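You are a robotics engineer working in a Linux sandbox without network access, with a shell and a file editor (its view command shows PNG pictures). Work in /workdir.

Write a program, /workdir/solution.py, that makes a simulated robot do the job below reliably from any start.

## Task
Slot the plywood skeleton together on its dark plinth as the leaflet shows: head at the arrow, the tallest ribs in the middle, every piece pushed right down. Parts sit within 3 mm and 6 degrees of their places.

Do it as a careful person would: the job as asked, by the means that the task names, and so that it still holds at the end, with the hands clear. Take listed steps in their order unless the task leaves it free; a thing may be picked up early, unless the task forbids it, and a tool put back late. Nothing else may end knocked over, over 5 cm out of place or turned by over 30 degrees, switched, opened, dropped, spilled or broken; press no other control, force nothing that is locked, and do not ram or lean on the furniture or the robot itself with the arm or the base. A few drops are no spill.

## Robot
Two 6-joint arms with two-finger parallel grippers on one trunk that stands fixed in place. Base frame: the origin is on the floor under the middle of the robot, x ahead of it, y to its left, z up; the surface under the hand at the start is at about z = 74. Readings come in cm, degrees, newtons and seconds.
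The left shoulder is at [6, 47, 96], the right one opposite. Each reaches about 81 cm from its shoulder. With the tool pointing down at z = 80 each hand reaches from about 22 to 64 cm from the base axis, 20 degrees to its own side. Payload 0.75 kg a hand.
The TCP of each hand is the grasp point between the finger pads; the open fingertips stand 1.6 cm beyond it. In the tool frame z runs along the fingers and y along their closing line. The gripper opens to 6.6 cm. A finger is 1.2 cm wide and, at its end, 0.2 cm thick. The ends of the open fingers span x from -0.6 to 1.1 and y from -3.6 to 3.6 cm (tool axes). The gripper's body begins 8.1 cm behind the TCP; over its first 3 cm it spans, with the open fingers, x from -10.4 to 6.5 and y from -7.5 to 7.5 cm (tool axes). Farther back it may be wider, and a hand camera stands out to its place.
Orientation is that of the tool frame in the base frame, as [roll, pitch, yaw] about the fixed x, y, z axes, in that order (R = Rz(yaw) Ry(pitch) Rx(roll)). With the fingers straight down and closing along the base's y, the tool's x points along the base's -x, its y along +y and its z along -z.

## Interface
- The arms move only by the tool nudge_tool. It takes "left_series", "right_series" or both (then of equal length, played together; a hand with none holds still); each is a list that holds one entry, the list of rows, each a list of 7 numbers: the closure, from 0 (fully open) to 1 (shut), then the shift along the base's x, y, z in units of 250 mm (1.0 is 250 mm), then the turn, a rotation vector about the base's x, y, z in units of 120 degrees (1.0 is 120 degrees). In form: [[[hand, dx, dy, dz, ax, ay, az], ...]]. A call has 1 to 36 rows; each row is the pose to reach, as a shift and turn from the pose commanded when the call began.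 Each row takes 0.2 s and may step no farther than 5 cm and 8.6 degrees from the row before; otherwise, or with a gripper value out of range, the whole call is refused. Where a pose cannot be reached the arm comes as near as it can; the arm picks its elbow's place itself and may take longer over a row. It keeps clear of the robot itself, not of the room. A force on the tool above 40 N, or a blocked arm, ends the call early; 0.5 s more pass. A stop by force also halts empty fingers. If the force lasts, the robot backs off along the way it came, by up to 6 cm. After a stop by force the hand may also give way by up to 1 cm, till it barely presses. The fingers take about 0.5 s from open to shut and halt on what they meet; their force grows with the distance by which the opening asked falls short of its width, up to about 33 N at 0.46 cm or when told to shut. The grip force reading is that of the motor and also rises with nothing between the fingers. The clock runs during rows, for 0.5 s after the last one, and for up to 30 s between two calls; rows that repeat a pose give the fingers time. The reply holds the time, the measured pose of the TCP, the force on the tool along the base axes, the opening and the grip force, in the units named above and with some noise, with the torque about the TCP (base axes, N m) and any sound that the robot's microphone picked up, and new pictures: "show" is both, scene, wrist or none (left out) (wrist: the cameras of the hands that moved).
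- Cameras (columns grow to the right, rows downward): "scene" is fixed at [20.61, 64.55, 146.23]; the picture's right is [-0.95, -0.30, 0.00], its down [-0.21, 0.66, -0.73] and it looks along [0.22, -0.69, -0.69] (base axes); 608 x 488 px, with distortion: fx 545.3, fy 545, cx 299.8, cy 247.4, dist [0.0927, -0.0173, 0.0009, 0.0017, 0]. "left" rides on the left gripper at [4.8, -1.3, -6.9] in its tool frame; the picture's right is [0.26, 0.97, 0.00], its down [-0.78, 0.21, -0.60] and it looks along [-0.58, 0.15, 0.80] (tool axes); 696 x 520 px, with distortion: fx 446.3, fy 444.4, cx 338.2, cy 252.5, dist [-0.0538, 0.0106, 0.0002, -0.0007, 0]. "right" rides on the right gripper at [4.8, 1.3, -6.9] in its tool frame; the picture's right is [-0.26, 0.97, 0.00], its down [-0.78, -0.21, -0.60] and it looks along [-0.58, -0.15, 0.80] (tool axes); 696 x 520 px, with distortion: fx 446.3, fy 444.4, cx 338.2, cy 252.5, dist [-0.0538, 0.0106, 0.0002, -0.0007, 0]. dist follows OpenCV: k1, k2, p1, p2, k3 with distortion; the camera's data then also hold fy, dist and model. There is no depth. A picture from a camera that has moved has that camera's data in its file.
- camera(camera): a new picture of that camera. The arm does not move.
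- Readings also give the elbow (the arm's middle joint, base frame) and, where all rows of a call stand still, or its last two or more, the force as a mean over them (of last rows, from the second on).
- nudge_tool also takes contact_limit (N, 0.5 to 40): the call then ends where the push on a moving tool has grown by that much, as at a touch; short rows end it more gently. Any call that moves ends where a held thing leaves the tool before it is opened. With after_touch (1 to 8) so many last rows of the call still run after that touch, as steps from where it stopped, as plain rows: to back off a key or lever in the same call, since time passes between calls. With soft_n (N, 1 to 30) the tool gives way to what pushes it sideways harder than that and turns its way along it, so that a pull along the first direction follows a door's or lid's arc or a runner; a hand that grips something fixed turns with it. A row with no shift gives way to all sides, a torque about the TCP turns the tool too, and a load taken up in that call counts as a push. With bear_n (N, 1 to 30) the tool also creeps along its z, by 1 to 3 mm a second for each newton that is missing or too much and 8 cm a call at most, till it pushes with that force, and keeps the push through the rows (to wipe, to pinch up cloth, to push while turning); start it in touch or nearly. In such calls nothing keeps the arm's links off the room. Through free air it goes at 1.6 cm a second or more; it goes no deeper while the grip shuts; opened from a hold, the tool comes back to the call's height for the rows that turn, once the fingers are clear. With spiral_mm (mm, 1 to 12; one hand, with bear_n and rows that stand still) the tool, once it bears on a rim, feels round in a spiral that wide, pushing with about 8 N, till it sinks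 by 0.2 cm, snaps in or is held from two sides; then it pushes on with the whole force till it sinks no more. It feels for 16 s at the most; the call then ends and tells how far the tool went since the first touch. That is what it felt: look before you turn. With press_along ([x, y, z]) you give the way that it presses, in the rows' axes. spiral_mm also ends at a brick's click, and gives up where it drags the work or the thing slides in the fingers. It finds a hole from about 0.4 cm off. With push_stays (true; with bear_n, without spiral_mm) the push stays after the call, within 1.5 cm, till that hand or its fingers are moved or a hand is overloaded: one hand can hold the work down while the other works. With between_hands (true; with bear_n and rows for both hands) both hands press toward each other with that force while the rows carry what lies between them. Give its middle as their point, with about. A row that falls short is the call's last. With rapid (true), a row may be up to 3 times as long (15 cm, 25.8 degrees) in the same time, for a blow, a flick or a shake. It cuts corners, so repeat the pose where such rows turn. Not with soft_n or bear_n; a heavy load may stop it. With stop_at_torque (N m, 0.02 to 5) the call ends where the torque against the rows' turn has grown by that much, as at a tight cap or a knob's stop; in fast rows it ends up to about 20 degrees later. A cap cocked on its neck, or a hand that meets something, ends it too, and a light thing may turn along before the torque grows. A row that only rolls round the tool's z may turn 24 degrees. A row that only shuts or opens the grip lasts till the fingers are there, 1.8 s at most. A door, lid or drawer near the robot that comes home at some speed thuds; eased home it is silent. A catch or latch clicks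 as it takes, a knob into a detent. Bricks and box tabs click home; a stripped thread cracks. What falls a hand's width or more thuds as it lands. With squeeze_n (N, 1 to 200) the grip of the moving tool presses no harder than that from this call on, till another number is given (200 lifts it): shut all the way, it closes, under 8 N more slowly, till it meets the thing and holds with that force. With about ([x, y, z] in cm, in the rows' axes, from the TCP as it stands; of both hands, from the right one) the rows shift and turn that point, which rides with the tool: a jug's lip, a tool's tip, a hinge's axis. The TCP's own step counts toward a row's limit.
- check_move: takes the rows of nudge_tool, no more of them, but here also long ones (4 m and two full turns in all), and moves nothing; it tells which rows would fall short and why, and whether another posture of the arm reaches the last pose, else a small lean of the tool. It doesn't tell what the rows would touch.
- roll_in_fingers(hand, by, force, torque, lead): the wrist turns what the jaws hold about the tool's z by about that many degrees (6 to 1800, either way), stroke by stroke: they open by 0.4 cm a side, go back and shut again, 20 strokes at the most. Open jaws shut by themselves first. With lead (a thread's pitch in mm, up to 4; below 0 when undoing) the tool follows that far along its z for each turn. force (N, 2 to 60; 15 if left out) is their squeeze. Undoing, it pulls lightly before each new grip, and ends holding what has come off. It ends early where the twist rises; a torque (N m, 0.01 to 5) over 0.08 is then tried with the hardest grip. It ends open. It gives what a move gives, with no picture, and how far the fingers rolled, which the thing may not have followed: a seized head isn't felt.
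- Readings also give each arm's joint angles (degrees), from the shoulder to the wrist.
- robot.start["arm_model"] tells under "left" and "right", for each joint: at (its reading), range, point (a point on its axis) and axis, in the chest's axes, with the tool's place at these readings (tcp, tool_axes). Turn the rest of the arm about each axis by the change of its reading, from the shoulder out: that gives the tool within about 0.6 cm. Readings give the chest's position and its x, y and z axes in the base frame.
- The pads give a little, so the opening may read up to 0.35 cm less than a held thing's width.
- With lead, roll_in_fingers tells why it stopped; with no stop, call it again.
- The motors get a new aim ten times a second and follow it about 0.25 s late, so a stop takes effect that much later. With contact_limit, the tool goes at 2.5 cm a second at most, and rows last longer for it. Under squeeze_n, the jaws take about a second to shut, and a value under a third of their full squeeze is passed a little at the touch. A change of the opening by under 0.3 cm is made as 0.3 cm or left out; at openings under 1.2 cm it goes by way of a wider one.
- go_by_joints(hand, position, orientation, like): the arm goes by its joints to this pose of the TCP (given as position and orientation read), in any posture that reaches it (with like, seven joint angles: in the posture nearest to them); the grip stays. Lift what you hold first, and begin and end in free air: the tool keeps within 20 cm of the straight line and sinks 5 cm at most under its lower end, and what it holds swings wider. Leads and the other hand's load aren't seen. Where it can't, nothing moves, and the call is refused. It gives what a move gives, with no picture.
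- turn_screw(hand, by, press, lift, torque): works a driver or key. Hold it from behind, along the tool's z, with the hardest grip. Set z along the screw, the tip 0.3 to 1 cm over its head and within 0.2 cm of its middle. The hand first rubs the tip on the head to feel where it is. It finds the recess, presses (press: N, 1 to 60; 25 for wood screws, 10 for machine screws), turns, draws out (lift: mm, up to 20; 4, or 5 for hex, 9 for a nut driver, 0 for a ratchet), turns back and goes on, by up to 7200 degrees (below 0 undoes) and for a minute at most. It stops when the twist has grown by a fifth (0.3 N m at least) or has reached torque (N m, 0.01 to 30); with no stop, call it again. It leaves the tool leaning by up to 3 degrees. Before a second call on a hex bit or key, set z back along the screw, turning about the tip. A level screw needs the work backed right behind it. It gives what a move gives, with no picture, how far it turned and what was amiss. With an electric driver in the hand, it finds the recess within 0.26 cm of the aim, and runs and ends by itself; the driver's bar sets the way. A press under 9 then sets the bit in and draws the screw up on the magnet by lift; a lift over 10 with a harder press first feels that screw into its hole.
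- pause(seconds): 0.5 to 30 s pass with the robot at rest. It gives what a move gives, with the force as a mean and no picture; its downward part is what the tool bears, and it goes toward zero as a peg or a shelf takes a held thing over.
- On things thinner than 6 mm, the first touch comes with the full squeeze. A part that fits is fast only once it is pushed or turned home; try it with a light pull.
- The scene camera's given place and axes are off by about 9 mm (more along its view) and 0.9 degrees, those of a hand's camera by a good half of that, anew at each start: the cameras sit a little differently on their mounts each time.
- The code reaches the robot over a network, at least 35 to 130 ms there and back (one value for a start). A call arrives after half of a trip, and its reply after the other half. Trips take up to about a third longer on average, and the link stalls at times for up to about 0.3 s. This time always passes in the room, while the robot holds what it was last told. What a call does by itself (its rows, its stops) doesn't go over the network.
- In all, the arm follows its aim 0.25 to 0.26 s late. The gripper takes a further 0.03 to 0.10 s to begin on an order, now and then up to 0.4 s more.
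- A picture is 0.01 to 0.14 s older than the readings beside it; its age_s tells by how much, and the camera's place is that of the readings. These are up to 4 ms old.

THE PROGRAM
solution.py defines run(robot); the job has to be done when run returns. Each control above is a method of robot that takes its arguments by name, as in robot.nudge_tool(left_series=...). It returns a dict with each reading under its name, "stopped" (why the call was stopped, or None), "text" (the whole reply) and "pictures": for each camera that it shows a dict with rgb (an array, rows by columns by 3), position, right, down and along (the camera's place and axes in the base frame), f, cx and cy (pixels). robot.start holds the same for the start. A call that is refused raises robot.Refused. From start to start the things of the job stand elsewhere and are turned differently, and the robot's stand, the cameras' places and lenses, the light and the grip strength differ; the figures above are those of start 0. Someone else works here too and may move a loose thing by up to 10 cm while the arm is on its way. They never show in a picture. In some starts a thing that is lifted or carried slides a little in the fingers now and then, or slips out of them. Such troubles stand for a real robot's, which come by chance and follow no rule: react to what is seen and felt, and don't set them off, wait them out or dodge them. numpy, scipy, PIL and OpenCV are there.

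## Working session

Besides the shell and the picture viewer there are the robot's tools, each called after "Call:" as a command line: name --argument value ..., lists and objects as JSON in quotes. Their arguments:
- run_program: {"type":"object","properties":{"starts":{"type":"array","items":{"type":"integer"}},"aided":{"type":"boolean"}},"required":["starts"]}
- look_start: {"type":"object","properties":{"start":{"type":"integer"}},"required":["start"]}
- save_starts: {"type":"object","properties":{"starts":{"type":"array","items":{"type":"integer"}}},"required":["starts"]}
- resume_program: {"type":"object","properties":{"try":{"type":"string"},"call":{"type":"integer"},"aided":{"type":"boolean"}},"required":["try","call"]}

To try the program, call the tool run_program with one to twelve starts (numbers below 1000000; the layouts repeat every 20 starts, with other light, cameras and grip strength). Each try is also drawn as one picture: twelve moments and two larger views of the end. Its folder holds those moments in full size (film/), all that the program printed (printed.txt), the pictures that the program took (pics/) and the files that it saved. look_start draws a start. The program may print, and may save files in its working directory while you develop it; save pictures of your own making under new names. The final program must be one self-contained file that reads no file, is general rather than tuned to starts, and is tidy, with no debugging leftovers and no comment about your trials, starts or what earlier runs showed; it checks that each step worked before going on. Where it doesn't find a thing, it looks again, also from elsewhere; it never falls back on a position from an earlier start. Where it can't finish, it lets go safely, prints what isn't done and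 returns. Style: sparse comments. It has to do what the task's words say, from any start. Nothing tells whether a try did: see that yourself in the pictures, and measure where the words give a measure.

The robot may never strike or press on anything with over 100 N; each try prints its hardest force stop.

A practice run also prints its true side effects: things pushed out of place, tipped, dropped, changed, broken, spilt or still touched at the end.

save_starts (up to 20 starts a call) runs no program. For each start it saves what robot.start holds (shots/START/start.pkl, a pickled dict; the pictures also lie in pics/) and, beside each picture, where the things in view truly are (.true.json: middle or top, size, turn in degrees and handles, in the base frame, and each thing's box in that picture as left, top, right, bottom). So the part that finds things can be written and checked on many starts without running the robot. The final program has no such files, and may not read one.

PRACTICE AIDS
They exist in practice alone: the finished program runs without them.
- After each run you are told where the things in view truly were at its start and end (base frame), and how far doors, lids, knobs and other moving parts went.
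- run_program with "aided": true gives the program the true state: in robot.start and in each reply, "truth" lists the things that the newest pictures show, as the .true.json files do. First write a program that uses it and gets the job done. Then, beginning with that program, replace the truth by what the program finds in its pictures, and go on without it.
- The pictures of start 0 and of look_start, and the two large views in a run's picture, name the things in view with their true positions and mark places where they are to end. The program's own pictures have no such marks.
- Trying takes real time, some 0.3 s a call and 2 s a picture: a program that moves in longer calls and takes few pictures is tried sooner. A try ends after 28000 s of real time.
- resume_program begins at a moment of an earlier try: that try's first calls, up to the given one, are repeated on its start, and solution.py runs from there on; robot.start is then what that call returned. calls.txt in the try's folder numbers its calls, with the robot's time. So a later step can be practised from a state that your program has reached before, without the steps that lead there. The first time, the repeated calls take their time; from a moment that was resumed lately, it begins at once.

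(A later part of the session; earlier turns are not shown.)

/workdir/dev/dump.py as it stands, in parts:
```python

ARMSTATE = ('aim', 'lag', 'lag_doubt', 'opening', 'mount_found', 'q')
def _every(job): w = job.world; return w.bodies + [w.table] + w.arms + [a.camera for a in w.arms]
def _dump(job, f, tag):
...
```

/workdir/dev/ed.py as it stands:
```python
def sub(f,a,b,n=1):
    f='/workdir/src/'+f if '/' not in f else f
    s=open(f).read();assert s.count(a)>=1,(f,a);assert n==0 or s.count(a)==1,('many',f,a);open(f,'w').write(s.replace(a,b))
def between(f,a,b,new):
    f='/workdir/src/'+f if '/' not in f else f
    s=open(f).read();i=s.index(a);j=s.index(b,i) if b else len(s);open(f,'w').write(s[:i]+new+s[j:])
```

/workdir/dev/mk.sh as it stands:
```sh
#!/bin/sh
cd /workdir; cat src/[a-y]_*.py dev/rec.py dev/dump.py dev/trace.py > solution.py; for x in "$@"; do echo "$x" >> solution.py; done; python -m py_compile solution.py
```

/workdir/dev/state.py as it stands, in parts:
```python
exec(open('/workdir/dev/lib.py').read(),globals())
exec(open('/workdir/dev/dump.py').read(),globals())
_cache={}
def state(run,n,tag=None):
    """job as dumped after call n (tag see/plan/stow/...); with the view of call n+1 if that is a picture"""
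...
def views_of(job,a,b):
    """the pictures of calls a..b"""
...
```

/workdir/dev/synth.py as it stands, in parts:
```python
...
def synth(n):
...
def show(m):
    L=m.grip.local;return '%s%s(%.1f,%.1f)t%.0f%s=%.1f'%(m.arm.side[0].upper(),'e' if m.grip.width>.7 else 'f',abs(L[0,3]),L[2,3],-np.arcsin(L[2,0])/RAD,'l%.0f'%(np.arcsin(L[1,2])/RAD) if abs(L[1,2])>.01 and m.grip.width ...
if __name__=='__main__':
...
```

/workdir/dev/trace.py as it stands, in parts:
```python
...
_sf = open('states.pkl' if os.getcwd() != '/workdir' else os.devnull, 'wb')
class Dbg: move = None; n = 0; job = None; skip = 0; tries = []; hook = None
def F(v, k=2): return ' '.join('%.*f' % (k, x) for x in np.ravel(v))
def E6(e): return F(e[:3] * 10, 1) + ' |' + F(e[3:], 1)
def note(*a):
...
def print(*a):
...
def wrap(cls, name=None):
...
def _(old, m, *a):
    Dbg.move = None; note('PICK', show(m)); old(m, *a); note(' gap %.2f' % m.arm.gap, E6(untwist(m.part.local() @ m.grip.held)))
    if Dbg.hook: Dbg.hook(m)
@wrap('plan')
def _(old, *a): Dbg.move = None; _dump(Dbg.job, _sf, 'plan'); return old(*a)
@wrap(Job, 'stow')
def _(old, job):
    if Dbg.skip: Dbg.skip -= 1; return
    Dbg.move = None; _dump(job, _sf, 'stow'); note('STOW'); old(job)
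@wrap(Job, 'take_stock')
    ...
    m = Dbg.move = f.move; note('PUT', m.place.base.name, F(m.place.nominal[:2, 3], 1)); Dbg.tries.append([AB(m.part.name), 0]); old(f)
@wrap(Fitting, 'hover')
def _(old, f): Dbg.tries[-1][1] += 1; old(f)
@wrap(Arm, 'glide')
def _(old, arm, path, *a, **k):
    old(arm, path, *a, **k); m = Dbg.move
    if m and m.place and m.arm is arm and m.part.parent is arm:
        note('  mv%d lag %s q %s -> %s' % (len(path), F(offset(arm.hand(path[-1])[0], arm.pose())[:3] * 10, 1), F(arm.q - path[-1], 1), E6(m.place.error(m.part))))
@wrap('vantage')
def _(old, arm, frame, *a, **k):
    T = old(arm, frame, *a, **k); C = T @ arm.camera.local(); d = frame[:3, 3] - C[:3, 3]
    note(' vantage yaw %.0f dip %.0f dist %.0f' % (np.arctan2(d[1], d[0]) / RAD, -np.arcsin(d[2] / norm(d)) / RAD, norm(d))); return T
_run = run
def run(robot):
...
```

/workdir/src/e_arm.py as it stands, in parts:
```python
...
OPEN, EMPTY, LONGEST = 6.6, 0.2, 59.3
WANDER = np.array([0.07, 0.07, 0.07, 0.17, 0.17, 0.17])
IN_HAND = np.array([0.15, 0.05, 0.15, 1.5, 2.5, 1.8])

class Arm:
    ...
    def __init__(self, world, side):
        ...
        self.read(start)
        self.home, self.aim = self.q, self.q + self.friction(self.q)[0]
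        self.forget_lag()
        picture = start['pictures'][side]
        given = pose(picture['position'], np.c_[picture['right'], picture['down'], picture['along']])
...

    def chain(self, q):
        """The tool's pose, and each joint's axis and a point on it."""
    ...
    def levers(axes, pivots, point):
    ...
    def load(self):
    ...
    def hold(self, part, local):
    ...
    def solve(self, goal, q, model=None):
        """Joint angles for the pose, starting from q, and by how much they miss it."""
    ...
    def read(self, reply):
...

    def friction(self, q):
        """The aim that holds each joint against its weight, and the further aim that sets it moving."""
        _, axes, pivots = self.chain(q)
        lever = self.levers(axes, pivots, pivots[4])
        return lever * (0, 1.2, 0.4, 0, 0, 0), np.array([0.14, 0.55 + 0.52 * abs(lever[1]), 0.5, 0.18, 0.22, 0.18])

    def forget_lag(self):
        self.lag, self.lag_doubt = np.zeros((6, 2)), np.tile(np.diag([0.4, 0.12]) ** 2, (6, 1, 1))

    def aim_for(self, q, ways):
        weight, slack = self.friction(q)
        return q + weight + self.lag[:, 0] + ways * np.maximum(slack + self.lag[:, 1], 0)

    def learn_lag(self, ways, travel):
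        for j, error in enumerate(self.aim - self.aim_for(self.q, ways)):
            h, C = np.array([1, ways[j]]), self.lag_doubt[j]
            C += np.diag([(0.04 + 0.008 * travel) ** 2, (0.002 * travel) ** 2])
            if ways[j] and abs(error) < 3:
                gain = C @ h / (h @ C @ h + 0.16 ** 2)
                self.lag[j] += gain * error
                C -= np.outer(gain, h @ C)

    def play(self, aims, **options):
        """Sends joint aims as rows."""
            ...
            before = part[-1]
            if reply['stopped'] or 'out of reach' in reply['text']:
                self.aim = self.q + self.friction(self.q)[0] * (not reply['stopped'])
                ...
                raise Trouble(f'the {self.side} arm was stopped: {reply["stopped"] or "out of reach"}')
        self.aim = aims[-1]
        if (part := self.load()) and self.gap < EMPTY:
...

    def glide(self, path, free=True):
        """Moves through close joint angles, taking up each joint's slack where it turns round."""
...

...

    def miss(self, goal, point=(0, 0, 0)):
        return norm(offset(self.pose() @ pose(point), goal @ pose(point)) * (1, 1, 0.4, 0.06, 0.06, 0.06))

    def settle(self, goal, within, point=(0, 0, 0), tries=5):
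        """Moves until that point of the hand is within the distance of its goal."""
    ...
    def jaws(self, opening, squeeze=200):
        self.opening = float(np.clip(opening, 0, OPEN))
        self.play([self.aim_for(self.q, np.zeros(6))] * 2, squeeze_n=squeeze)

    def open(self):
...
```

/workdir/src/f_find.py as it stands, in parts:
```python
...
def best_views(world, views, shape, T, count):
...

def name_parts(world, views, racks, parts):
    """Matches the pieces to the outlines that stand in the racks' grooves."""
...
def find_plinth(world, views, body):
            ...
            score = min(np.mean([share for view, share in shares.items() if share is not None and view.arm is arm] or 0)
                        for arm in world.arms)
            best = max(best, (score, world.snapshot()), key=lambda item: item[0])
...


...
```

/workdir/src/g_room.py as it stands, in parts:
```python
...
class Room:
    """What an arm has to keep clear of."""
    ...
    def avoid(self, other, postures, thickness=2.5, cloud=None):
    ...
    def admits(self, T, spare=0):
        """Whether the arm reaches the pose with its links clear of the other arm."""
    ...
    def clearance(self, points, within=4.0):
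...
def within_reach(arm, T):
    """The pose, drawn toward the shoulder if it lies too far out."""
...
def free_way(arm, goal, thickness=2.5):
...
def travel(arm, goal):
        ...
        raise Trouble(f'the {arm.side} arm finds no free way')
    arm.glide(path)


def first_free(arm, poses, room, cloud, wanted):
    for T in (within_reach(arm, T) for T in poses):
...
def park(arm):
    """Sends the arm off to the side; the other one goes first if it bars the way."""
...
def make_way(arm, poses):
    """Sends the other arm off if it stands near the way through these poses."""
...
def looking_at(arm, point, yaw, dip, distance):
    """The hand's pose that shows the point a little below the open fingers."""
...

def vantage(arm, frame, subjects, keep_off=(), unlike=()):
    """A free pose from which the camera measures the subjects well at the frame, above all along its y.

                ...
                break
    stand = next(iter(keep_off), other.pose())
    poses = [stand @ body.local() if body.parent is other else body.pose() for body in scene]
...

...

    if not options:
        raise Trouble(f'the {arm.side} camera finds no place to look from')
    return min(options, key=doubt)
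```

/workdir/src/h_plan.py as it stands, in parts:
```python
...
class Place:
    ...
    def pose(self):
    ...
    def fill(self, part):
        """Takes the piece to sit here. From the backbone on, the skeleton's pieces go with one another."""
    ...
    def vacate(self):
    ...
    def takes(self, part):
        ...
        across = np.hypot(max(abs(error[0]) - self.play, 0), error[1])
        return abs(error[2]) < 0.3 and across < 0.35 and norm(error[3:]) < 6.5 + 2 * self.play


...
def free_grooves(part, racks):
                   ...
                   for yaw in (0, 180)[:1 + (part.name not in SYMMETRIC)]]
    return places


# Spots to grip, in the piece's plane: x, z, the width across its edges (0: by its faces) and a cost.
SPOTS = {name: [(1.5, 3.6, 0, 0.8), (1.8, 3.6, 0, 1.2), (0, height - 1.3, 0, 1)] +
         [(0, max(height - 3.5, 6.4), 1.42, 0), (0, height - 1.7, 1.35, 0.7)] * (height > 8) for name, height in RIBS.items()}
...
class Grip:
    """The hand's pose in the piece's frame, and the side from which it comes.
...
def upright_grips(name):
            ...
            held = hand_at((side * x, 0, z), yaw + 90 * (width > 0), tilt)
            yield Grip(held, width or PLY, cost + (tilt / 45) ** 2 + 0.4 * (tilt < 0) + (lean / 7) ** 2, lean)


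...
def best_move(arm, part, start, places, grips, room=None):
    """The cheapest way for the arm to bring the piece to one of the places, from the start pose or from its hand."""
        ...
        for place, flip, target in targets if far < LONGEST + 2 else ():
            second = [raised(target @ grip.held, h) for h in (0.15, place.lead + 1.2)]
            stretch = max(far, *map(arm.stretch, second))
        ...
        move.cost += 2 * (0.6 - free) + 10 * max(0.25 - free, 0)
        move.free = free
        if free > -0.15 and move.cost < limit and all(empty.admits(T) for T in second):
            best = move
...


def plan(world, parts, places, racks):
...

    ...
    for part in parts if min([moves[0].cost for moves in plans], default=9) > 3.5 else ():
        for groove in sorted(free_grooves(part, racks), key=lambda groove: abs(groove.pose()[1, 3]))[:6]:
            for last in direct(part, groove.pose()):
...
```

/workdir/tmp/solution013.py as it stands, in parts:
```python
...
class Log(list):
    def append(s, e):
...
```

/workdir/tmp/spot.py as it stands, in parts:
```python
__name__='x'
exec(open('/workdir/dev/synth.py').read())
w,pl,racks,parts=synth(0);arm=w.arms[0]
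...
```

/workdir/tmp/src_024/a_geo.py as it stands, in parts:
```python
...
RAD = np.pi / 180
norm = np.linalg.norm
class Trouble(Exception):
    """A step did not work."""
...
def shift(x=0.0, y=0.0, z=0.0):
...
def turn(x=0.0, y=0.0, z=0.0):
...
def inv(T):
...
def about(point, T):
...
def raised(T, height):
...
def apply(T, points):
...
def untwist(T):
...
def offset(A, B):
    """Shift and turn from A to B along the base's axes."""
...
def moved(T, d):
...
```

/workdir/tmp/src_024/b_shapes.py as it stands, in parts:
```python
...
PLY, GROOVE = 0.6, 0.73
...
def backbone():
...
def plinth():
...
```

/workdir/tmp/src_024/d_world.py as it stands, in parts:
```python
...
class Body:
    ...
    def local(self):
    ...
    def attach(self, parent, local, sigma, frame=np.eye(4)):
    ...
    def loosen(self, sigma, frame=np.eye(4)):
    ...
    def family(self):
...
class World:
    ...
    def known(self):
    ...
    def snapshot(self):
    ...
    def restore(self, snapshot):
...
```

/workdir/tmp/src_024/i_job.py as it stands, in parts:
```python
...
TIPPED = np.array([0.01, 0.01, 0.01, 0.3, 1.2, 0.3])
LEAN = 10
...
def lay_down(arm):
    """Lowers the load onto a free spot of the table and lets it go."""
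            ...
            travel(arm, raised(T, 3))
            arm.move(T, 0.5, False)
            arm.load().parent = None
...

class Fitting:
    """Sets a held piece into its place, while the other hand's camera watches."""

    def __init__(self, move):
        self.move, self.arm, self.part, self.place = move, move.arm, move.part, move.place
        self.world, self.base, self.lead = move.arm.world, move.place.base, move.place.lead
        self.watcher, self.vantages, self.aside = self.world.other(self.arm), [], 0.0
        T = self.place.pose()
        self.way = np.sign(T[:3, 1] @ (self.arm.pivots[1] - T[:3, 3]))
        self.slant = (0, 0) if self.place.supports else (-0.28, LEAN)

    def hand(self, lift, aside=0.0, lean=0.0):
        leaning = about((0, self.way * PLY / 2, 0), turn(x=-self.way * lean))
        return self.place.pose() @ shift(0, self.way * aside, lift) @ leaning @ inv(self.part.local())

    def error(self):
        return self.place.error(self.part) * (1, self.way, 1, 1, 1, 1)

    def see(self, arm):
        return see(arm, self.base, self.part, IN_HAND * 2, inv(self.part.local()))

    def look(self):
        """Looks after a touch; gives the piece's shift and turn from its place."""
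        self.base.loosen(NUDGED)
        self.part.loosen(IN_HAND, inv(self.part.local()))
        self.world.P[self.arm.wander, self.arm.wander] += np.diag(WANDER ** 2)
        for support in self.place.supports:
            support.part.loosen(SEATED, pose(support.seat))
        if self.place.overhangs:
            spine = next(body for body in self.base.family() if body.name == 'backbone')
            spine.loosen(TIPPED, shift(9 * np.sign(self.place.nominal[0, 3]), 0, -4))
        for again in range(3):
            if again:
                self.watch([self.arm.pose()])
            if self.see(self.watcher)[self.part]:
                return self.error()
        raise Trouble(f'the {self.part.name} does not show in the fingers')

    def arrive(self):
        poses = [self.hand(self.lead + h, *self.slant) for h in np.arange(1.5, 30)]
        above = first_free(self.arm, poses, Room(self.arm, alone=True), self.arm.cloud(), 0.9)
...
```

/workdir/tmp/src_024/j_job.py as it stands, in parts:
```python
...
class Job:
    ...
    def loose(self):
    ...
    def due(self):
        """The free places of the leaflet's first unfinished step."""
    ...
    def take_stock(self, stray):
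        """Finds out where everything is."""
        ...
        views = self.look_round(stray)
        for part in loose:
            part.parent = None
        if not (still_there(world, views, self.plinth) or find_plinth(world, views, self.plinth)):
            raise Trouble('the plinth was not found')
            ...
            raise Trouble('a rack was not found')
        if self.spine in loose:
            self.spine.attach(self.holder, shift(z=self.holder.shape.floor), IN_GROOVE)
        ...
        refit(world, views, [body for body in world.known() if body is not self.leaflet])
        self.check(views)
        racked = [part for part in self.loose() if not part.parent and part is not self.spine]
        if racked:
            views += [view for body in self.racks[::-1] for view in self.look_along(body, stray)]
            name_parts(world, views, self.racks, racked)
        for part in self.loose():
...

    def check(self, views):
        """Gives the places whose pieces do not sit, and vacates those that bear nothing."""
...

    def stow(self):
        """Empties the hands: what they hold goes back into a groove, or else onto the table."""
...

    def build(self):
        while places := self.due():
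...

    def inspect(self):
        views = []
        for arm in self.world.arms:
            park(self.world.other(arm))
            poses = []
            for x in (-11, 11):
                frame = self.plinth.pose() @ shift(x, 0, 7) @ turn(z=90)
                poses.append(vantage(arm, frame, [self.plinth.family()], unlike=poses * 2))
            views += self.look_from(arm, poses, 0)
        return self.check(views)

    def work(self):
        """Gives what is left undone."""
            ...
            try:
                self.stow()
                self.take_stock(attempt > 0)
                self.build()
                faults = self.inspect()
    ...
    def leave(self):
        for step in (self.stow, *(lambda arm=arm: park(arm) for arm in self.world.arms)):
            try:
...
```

```bash
cd /workdir; python - <<'E'
exec(open('dev/ed.py').read())
f='e_arm.py'
sub(f,"""        self.home, self.aim = self.q, self.q + self.friction(self.q)[0]
        self.forget_lag()
""","""        self.home, self.aim, self.aim_doubt = self.q, self.q + 0.75 * self.friction(self.q)[0], np.diag(AIM ** 2)
""")
sub(f,"IN_HAND = np","AIM = np.array([0.05, 0.05, 0.12, 0.15, 0.15, 0.05])\nIN_HAND = np")
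between(f,"    def friction(self, q):","    def play(",'''    def friction(self, q):
        """The aim that holds each joint against its weight, and the further aim that sets it moving."""
        T, axes, pivots = self.chain(q)
        lever = self.levers(axes, pivots, 0.6 * T[:3, 3] + 0.4 * pivots[4])
        return lever * (0, 1.15, 0.45, 1.3, 0.7, 0), (0.16, 0.3, 0.35, 0.1, 0.2, 0.19) + abs(lever) * (0, 0.68, 0.1, 0.45, 0.3, 0)

    def aim_for(self, q, ways):
        weight, slack = self.friction(q)
        return q + weight + ways * slack

    def learn_aim(self, ways):
        """Rows are steps from a commanded pose that no reading tells; a free move sharpens the guess of it."""
        T, axes, pivots = self.chain(self.q)
        joints = np.linalg.pinv(np.c_[np.cross(axes, T[:3, 3] - pivots) * RAD, axes @ T[:3, :3]].T)
        H = joints * abs(ways)[:, None]
        gain = self.aim_doubt @ H.T @ np.linalg.inv(H @ self.aim_doubt @ H.T + 0.3 ** 2 * np.eye(6))
        self.aim = self.aim - joints @ gain @ np.clip(self.aim - self.aim_for(self.q, ways), -2, 2)
        self.aim_doubt = self.aim_doubt - gain @ H @ self.aim_doubt

''')
between(f,"            if reply['stopped'] or","        self.aim = aims[-1]",'''            if reply['stopped']:
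                for arm in self.world.arms:
                    arm.aim, arm.aim_doubt = arm.q, np.diag(AIM ** 2)
                raise Trouble(f'the {self.side} arm was {reply["stopped"]}')
            if 'out of reach' in reply['text']:
                self.aim, self.aim_doubt = self.aim_for(self.q, 0), np.diag((8 * AIM) ** 2)
                raise Trouble(f'the {self.side} arm fell short')
''')
between(f,"    def glide(self","    def miss(",'''    def glide(self, path):
        """Moves through close joint angles, taking up each joint's slack where it turns round."""
        start = before = mark = self.q
        ways, aims = np.zeros(6), []
        for q in path:
            going = abs(q - mark) > 0.045
            turned = going & (np.sign(q - mark) != ways)
            ways, mark = np.where(going, np.sign(q - mark), ways), np.where(going, q, mark)
            if not aims and len(path) > 1 and turned[1:3].any():
                aims.append(self.aim_for(before, 0.8 * ways))
            aims.append(self.aim_for(q, ways))
            before = q
        self.play(aims + aims[-1:] * int(norm(before - start) > 4))
        return ways

    def follow(self, poses):
        path = [self.q]
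        for T in poses:
            path.append(self.solve(T, path[-1])[0])
        self.glide(path[1:])

    def move(self, goal, step=1.0):
        here = self.pose()
        d = offset(here, goal)
        count = max(int(max(norm(d[:3]), norm(d[3:]) / 3) / step + 0.99), 1)
        self.follow([moved(here, d * (i + 1) / count) for i in range(count)])

''')
sub(f,"""        self.opening = float(np.clip(opening, 0, OPEN))
        self.play([self.aim_for(self.q, np.zeros(6))] * 2, squeeze_n=squeeze)
""","""        \"\"\"As the fingers open from a hold, the arm stops pushing.\"\"\"
        aim = self.aim_for(self.q, 0) if opening and not self.opening else self.aim
        self.opening = float(np.clip(opening, 0, OPEN))
        self.play([aim] * 2, squeeze_n=squeeze)
""")
f='g_room.py'
sub(f,"    arm.glide(path)\n\n\ndef first","    arm.learn_aim(arm.glide(path))\n\n\ndef first")
between(f,"def vantage(","    stand = next",'''def vantages(arm, frame, subjects, keep_off=(), unlike=()):
    """Free poses from which the camera measures the subjects at the frame, above all along its y; the best first.

    The other hand is to pass the poses `keep_off`, and is taken to stand at the first of them.
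    """
    world, other, point = arm.world, arm.world.other(arm), frame[:3, 3]
    room, cloud, scene = Room(arm), arm.cloud(), world.known()
    room.avoid(other, [other.q] + [other.solve(T, other.q)[0] for T in keep_off])
    ground = room.boxes[[shape.colour in ('grey', 'brown', 'wood') for shape, _ in room.things], :, 1]
    way = point - arm.pivots[1]
    ahead, options = np.arctan2(way[1], way[0]) / RAD, []

    def free(T):
        P = apply(T, cloud)
        unknown = (P[:, 1] < ground.min()) | (P[:, 1] > ground.max())
        return P[unknown, 2].min(initial=999) > room.floor + 13 and room.clearance(P, 2.1) > 2 and room.admits(T, 2)

    for asides, dips in ((range(-60, 61, 20), (28, 42, 58)), (range(-50, 51, 20), (21, 35, 50))):
        for aside, dip in itertools.product(asides, dips) if len(options) < 6 else ():
            poses = (looking_at(arm, point, ahead + aside, dip, distance) for distance in (15, 18, 22, 27, 33, 40))
            options += itertools.islice(filter(free, poses), 1)
''')
sub(f,"""    if not options:
        raise Trouble(f'the {arm.side} camera finds no place to look from')
    return min(options, key=doubt)
""","""    return sorted(options, key=doubt)


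def take_vantage(arm, poses):
    \"\"\"Goes to the first of the poses that has a free way, and gives it.\"\"\"
    for T in poses[:4]:
        if path := free_way(arm, T) or free_way(arm, T, 1.3):
            arm.learn_aim(arm.glide(path))
            arm.open()
            return [T]
    return []
""")
f='h_plan.py'
sub(f,"[(1.5, 3.6, 0, 0.8), (1.8, 3.6, 0, 1.2), (0, height - 1.3, 0, 1)]","[(1.5, 3.6, 0, 0.8), (0, height - 1.3, 0, 1)]")
sub(f,"0.4 * (tilt < 0)","0.7 * (tilt < 0)")
sub(f,"        move.free = free\n","")
sub(f,"for h in (0.15, place.lead + 1.2)","for h in (0, place.lead + 1.2)")
sub(f,"""across < 0.35 and norm(error[3:]) < 6.5 + 2 * self.play""","""across < 0.35 and abs(error[3:]).max() < 7 + 2 * self.play""")
sub(f,"""    return places


# Spots""","""    return sorted(places, key=lambda place: abs(place.pose()[1, 3]))


# Spots""")
sub(f,"sorted(free_grooves(part, racks), key=lambda groove: abs(groove.pose()[1, 3]))[:6]","free_grooves(part, racks)[:6]")
sub('dev/synth.py',"+'|%.1f'%getattr(m,'free',9)","")
f='i_job.py'
sub(f,"arm.move(T, 0.5, False)","arm.move(T, 0.5)")
between(f,"class Fitting:",None,'''class Fitting:
    """Sets a held piece into its place, while the other hand's camera watches."""

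    def __init__(self, move):
        self.move, self.arm, self.part, self.place = move, move.arm, move.part, move.place
        self.world, self.base, self.lead = move.arm.world, move.place.base, move.place.lead
        self.watcher, self.vantages, self.aside, self.caught = self.world.other(self.arm), [], 0.0, None
        T = self.place.pose()
        self.way = np.sign(T[:3, 1] @ (self.arm.pivots[1] - T[:3, 3]))
        self.slant = (0, 0) if self.place.supports else (-0.28, LEAN)
        # Held lightly, a blocked piece slides in the fingers rather than jam or tip the skeleton.
        self.light = len(self.place.supports) == 1 and (self.place.overhangs or move.grip.width == PLY)

    def hand(self, lift, aside=0.0, lean=0.0):
        """The hand's pose for the piece at that height; once its fork has caught, the hand no longer twists it."""
        T = self.place.pose() @ shift(0, self.way * aside, lift) @ about((0, self.way * PLY / 2, 0), turn(x=-self.way * lean))
        if self.caught is not None:
            T = T @ about(self.place.seat, turn(0, *untwist(inv(self.caught) @ self.part.local())[4:]))
        return T @ inv(self.part.local())

    def error(self):
        return self.place.error(self.part) * (1, self.way, 1, 1, 1, 1)

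    def see(self, arm):
        return see(arm, self.base, self.part, IN_HAND * 2, inv(self.part.local()))

    def look(self, force=1.0):
        """Looks after a touch; gives the piece's shift and turn from its place."""
        self.base.loosen(NUDGED)
        self.part.loosen(IN_HAND * force, inv(self.part.local()))
        self.world.P[self.arm.wander, self.arm.wander] += np.diag(WANDER ** 2)
        for support in self.place.supports:
            support.part.loosen(SEATED, pose(support.seat))
        if self.place.overhangs:
            spine = next(body for body in self.base.family() if body.name == 'backbone')
            spine.loosen(TIPPED, shift(9 * np.sign(self.place.nominal[0, 3]), 0, -4))
        for again in range(3):
            if again:
                self.watch([self.arm.pose()])
            if self.see(self.watcher)[self.part]:
                return self.error()
        raise Trouble(f'the {self.part.name} does not show in the fingers')

    def arrive(self):
        poses = [self.hand(self.lead + h, *self.slant) for h in np.arange(1.5, 30)]
        above = first_free(self.arm, poses, Room(self.arm, alone=True), self.arm.cloud(), 0.9)
        make_way(self.arm, [above])
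        travel(self.arm, above)

    def watch(self, poses=()):
        """Brings the other camera to a place that it has not had yet."""
        frame = self.place.pose() @ pose(self.place.seat + (0, 0, min(self.lead, 1)))
        others = [body for body in self.base.family() if body is not self.part]
        self.vantages += take_vantage(self.watcher, vantages(self.watcher, frame, [[self.part], others], poses, self.vantages))
        self.base.loosen(NUDGED)

    def sight(self):
        for _ in range(3):
            self.watch([self.hand(0.8, *self.slant), self.hand(self.lead, *self.slant), self.hand(0)])
            self.see(self.arm)
            shares = self.see(self.watcher)
            if shares.pop(self.part) and np.mean([share for share in shares.values() if share is not None] or 0) > 0.4:
                return
        raise Trouble(f'the {self.part.name} or its place does not show where it should')

    def hover(self):
        arm = self.arm
        arm.move(self.hand(self.lead + 0.45, *self.slant))
        self.see(arm)
        self.see(self.watcher)
        goal, seat = self.hand(self.lead + 0.4, *self.slant), apply(self.part.local(), self.place.seat)
        arm.settle(goal, 0.08, seat)
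        if arm.miss(goal, seat) > 0.5 or arm.solve(self.hand(0), arm.q)[1] > 0.1:
            raise Trouble(f'the {self.part.name} cannot be held over its place with this grip')

    def lower(self, lift, gain=0.0):
        """Goes to that height over the slot; with a gain, learns how far the arm drifts along the backbone."""
        self.arm.move(self.hand(lift, self.aside), 0.3)
        self.aside = np.clip(self.aside - gain * self.error()[1], -0.35, 0.35)

    def into_slot(self):
        """Lowers the piece until its fork catches, lines the slots up and goes on down."""
        self.caught = self.part.local()
        for _ in range(4):
            self.lower(1.75, 0.25)
            error = self.look(0.4)
            for lift in (1.65, 1.55, 1.5):
                if norm(error[:2]) > 0.1 or error[2] > 2:
                    self.lower(lift, 0.25)
                    error = self.error()
            if norm(error[:2]) > 0.4 or abs(error[4:]).max() > 6:
                return False
            if self.light:
                self.arm.jaws(0, 1)
            for lift in (0.75, 0.55, 0.35, 0.15) if self.light else (0.1,):
                self.lower(min(lift, error[2] - 0.05))
                expected, error = self.error()[2], self.look()
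                if error[2] < 0.25 or error[2] > max(expected + 0.15, 0.85):
                    break
                self.aside *= error[2] > 0.85
            if not 0.6 < error[2] < 1.3:
                return error[2] < 1
            self.aside -= 0.07 * np.sign(error[1]) * (abs(error[1]) > 0.1)
        return False

    def into_mortise(self):
        """Leans the piece so that its lower edge dips in, slides it to the far wall and rights it there."""
        def glide(*stations):
            self.arm.follow([self.hand(self.lead + z, y, lean) for y, z, lean in stations])

        glide(*((y, z, LEAN) for y, z in ((-0.28, 0.1), (-0.26, -0.15), (-0.1, -0.3), (0.15, -0.4), (0.4, -0.45))))
        push = 0.4
        while (error := self.look())[1] < -0.07 and error[2] > self.lead - 0.25 and push < 1:
            push += 0.3
            glide((push, -0.45, LEAN))
        if abs(error[0]) > 0.22 + self.place.play or abs(error[1]) > 0.2:
            return False
        glide(*((push * k, z, lean) for k, z, lean in
                ((1, -0.5, 8), (0.9, -0.55, 6), (0.8, -0.6, 4), (0.7, -0.7, 2), (0.5, -0.8, 0), (0.2, -0.9, 0))))
        return self.look()[2] < self.lead - 0.3

    def let_go(self):
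        arm, part, place = self.arm, self.part, self.place
        if not self.light:
            arm.move(self.hand(-0.3), 0.3)
        back = (part.pose() @ self.move.flip)[:3, :3] @ self.move.grip.away
        place.fill(part)
        arm.jaws(self.move.grip.release)
        arm.move(within_reach(arm, pose(3 * back) @ arm.pose()), 0.7)
        self.base.loosen(NUDGED)
        for again in range(3):
            if again:
                park(arm)
                self.watch()
                part.loosen(SEATED, pose(place.seat))
            if see(self.watcher, self.base, part, SEATED * 2, pose(place.seat))[part] and place.takes(part):
                return
        place.vacate()
        raise Trouble(f'the {part.name} does not sit in its place')

    def withdraw(self):
        self.caught = None
        if self.arm.load():
            if len(self.place.supports) == 1:
                self.arm.jaws(0, 1)
            self.arm.move(raised(self.arm.pose(), max(self.lead + 0.5 - self.error()[2], 0.1)), 0.5)
            self.arm.jaws(0)

    def run(self):
        self.arm.hold(self.part, self.part.local() @ self.move.flip)
        self.arrive()
        for attempt in range(3 if self.place.supports else 8):
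            if attempt in (0, 1, 2, 5):
                self.sight()
            self.hover()
            try:
                if self.into_slot() if self.place.supports else self.into_mortise():
                    return self.let_go()
            finally:
                self.withdraw()
        raise Trouble(f'the {self.part.name} does not go in')
''')
E
grep -n "False)" src/[e-j]*.py; grep -n "vantage" src/j_job.py dev/*.py
```

```text
src/g_room.py:193:                P, N, bare = view.samples(items[i][0], to_camera @ poses[i], i, real=False)
src/h_plan.py:129:            cloud = arm.cloud(move.grip.opening, False)
src/h_plan.py:134:            cloud = np.vstack([arm.cloud(gap, False) for gap in (move.grip.width, move.grip.release)])
src/j_job.py:128:                poses.append(vantage(arm, frame, [self.plinth.family()], unlike=poses * 2))
dev/trace.py:89:@wrap('vantage')
dev/trace.py:92:    note(' vantage yaw %.0f dip %.0f dist %.0f' % (np.arctan2(d[1], d[0]) / RAD, -np.arcsin(d[2] / norm(d)) / RAD, norm(d))); return T
```

```bash
cd /workdir; python - <<'E'
exec(open('dev/ed.py').read())
f='f_find.py'
sub(f,"""def name_parts(""",'''def find_at(world, views, part, base, poses, sigma):
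    """Puts the piece on the base at that one of the poses where its edges fit best, if they fit anywhere."""
    before, best = world.snapshot(), (40, None)
    for T in poses:
        part.attach(base, inv(base.pose()) @ T, sigma, shift(z=part.shape.height / 2))
        near = best_views(world, views, part.shape, T, 6)
        weigh(world, near, part)
        best = max(best, (weigh(world, near, part), world.snapshot()), key=lambda item: item[0])
        world.restore(before)
    if best[1]:
        world.restore(best[1])
    return bool(best[1])


def name_parts(''')
sub(f,"""                        for arm in world.arms)""","""                        for arm in {view.arm for view in views})""")
f='j_job.py'
sub(f,"        for T in poses:\n            T = moved","        for T in poses if not arm.load() else ():\n            T = moved")
sub(f,"""        self.check(views)
        racked = [part for part in self.loose() if not part.parent and part is not self.spine]
        if racked:
""","""        self.check(views)
        self.find_seated(views)
        racked = [part for part in self.loose() if not part.parent and part is not self.spine]
        if racked:
""")
sub(f,"""        for part in loose:
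            part.parent = None
""","""        for part in loose:
            part.parent = part.parent if part.parent in world.arms else None
""")
sub(f,"if self.spine in loose:","if self.spine in loose and not self.spine.parent:")
sub(f,"""    def check(self, views):""",'''    def find_seated(self, views):
        """Looks for pieces at the places that are due, where one may have been let go."""
        for place in self.due():
            part = next(part for part in self.loose() if part.name == place.name)
            poses = [raised(place.pose(), lift) for lift in (0, 1)]
            if not part.parent and find_at(self.world, views, part, self.plinth, poses, SEATED * 2) and place.takes(part):
                place.fill(part)

    def check(self, views):''')
between(f,"    def stow(self):","    def build",'''    def put_back(self):
        """Sets what the hands hold into a free groove."""
        for arm in self.world.arms:
            if not arm.load() and not arm.opening:
                arm.jaws(arm.gap + 1)
        for arm in self.world.arms:
            if part := arm.load():
                try:
                    arm.jaws(0)
                    grooves = [groove for groove in self.grooves(part) if self.random.random() < 0.7 or part is self.spine]
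                    if move := best_move(arm, part, None, grooves, [Grip(inv(part.local()), arm.gap, 0)]):
                        Fitting(move).run()
                except Trouble as trouble:
                    print(f'Trouble while putting back: {trouble}.')

    def empty_hands(self):
        for _ in range(2):
            self.put_back()
        for arm in self.world.arms:
            if arm.load():
                lay_down(arm)

''')
between(f,"    def inspect(self):","    def work",'''    def inspect(self):
        views = []
        for arm in self.world.arms:
            park(self.world.other(arm))
            poses = []
            for x in (-11, 11):
                frame = self.plinth.pose() @ shift(x, 0, 7) @ turn(z=90)
                poses += take_vantage(arm, vantages(arm, frame, [self.plinth.family()], unlike=poses * 2))
                views.append(self.world.look(arm))
        return self.check(views)

''')
sub(f,"""                self.stow()
                self.take_stock(attempt > 0)
""","""                self.put_back()
                self.take_stock(attempt > 0)
                self.empty_hands()
""")
sub(f,"(self.stow, *","(self.empty_hands, *")
f='dev/trace.py'
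between(f,"@wrap('vantage')","_run = run","""@wrap('take_vantage')
def _(old, arm, poses):
    r = old(arm, poses)
    if not r: note(' vantage none of', len(poses)); return r
    C = r[0] @ arm.camera.local(); d = (C @ turn(z=-90) @ turn(y=7))[:3, 2]; m = Dbg.move
    note(' vantage yaw %.0f dip %.0f dist %.0f of %d' % (np.arctan2(d[1], d[0]) / RAD, -np.arcsin(d[2]) / RAD, norm(C[:3, 3] - m.place.pose()[:3, 3]) if m else 0, len(poses))); return r
""")
sub(f,"@wrap(Job, 'stow')","@wrap(Job, 'put_back')")
sub(f,"    Dbg.move = None; _dump(job, _sf, 'stow'); note('STOW'); old(job)","""    Dbg.move = None
    if any(a.load() for a in job.world.arms) or Dbg.last != len(job.world.robot.log): _dump(job, _sf, 'stow'); note('STOW')
    Dbg.last = len(job.world.robot.log); old(job)""")
sub(f,"hook = None","hook = None; last = 0")
sub(f,"    old(arm, path, *a, **k); m = Dbg.move\n","    ways = old(arm, path, *a, **k); m = Dbg.move\n")
sub(f,"E6(m.place.error(m.part))))\n@wrap('take","E6(m.place.error(m.part))))\n    return ways\n@wrap('take")
sub(f,"@wrap(Fitting, 'hover')\ndef _(old, f): Dbg.tries[-1][1] += 1; old(f)","""@wrap(Fitting, 'hover')
def _(old, f): Dbg.tries[-1][1] += 1; old(f)
@wrap(Fitting, 'lower')
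def _(old, f, lift, *a):
    if lift == 1.75 and f.error()[2] < 1.6: Dbg.tries[-1][0] += "'"
    old(f, lift, *a)
@wrap('find_at')
def _(old, world, views, part, *a):
    r = old(world, views, part, *a); note(' find_at', part.name, r); return r""")
sub('dev/dump.py',"'lag', 'lag_doubt'","'aim_doubt'")
E
sed -n 85,140p src/j_job.py | head -5; cat > tmp/t1.py <<'E'
exec(open('/workdir/dev/state.py').read())
_w=weigh
def weigh(*a):
    v=_w(*a);print(v,end=' ');return v
for run,n,m in (('024_start29',699,722),('024_start25',490,514),('024_start27',440,466),('024_start32',0,22)):
    job,_=state(run,m,'check');w=job.world;V=views_of(job,job.n-23,job.n);print(run,job.n,len(V),[p.name for p in job.due()])
    for p in job.loose(): p.parent=None
    job.check(V);t=time.time();job.find_seated(V);print([p.name for p in job.due()],time.time()-t)
E
python tmp/t1.py
```

```text
        """Looks for pieces at the places that are due, where one may have been let go."""
        for place in self.due():
            part = next(part for part in self.loose() if part.name == place.name)
            poses = [raised(place.pose(), lift) for lift in (0, 1)]
            if not part.parent and find_at(self.world, views, part, self.plinth, poses, SEATED * 2) and place.takes(part):
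024_start29 721 11 ['skull half']
179 185 190 187 [] 1.4905452728271484
024_start25 513 10 ['neck crosspiece']
-155 -155 -178 -178 ['neck crosspiece'] 2.3559730052948
024_start27 453 11 ['shortest rib', 'shortest rib']
-89 -87 -109 -80 -130 -152 -170 -159 ['shortest rib', 'shortest rib'] 3.436751127243042
024_start32 22 10 ['pair of legs', 'pair of legs']
-250 -250 -282 -282 -282 -282 -318 -318 ['pair of legs', 'pair of legs'] 2.4424374103546143
```

```bash
cd /workdir; python - <<'E'
exec(open('dev/ed.py').read())
f='j_job.py'
sub(f,"""            part = next(part for part in self.loose() if part.name == place.name)
            poses = [raised(place.pose(), lift) for lift in (0, 1)]
            if not part.parent and find_at""","""            part = next((part for part in self.parts if part.name == place.name and not part.parent), None)
            poses = [raised(place.pose(), lift) for lift in (0, 1)]
            if part and find_at""")
E
dev/mk.sh; python dev/synth.py 1 12 8| cut -c200-
```

```text
=1.4 R(1.5,1.2)t0=0.8>L(1.5,1.2)t5=0.8 L(1.3,2.0)t5=0.6 R(1.3,2.0)t0=0.3>L(1.3,2.0)t5=0.7
1)t0=1.4 R(1.5,1.2)t0=0.8>L(1.5,1.2)t0=0.7 L(1.3,2.0)t5=0.5 R(1.3,2.0)t0=0.3>L(1.3,2.0)t5=0.5
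1)t0=1.6 L(1.5,1.2)t0=0.6 L(1.3,2.0)t5=0.7 R(1.3,2.0)t0=0.2>L(1.3,2.0)t5=0.7
```

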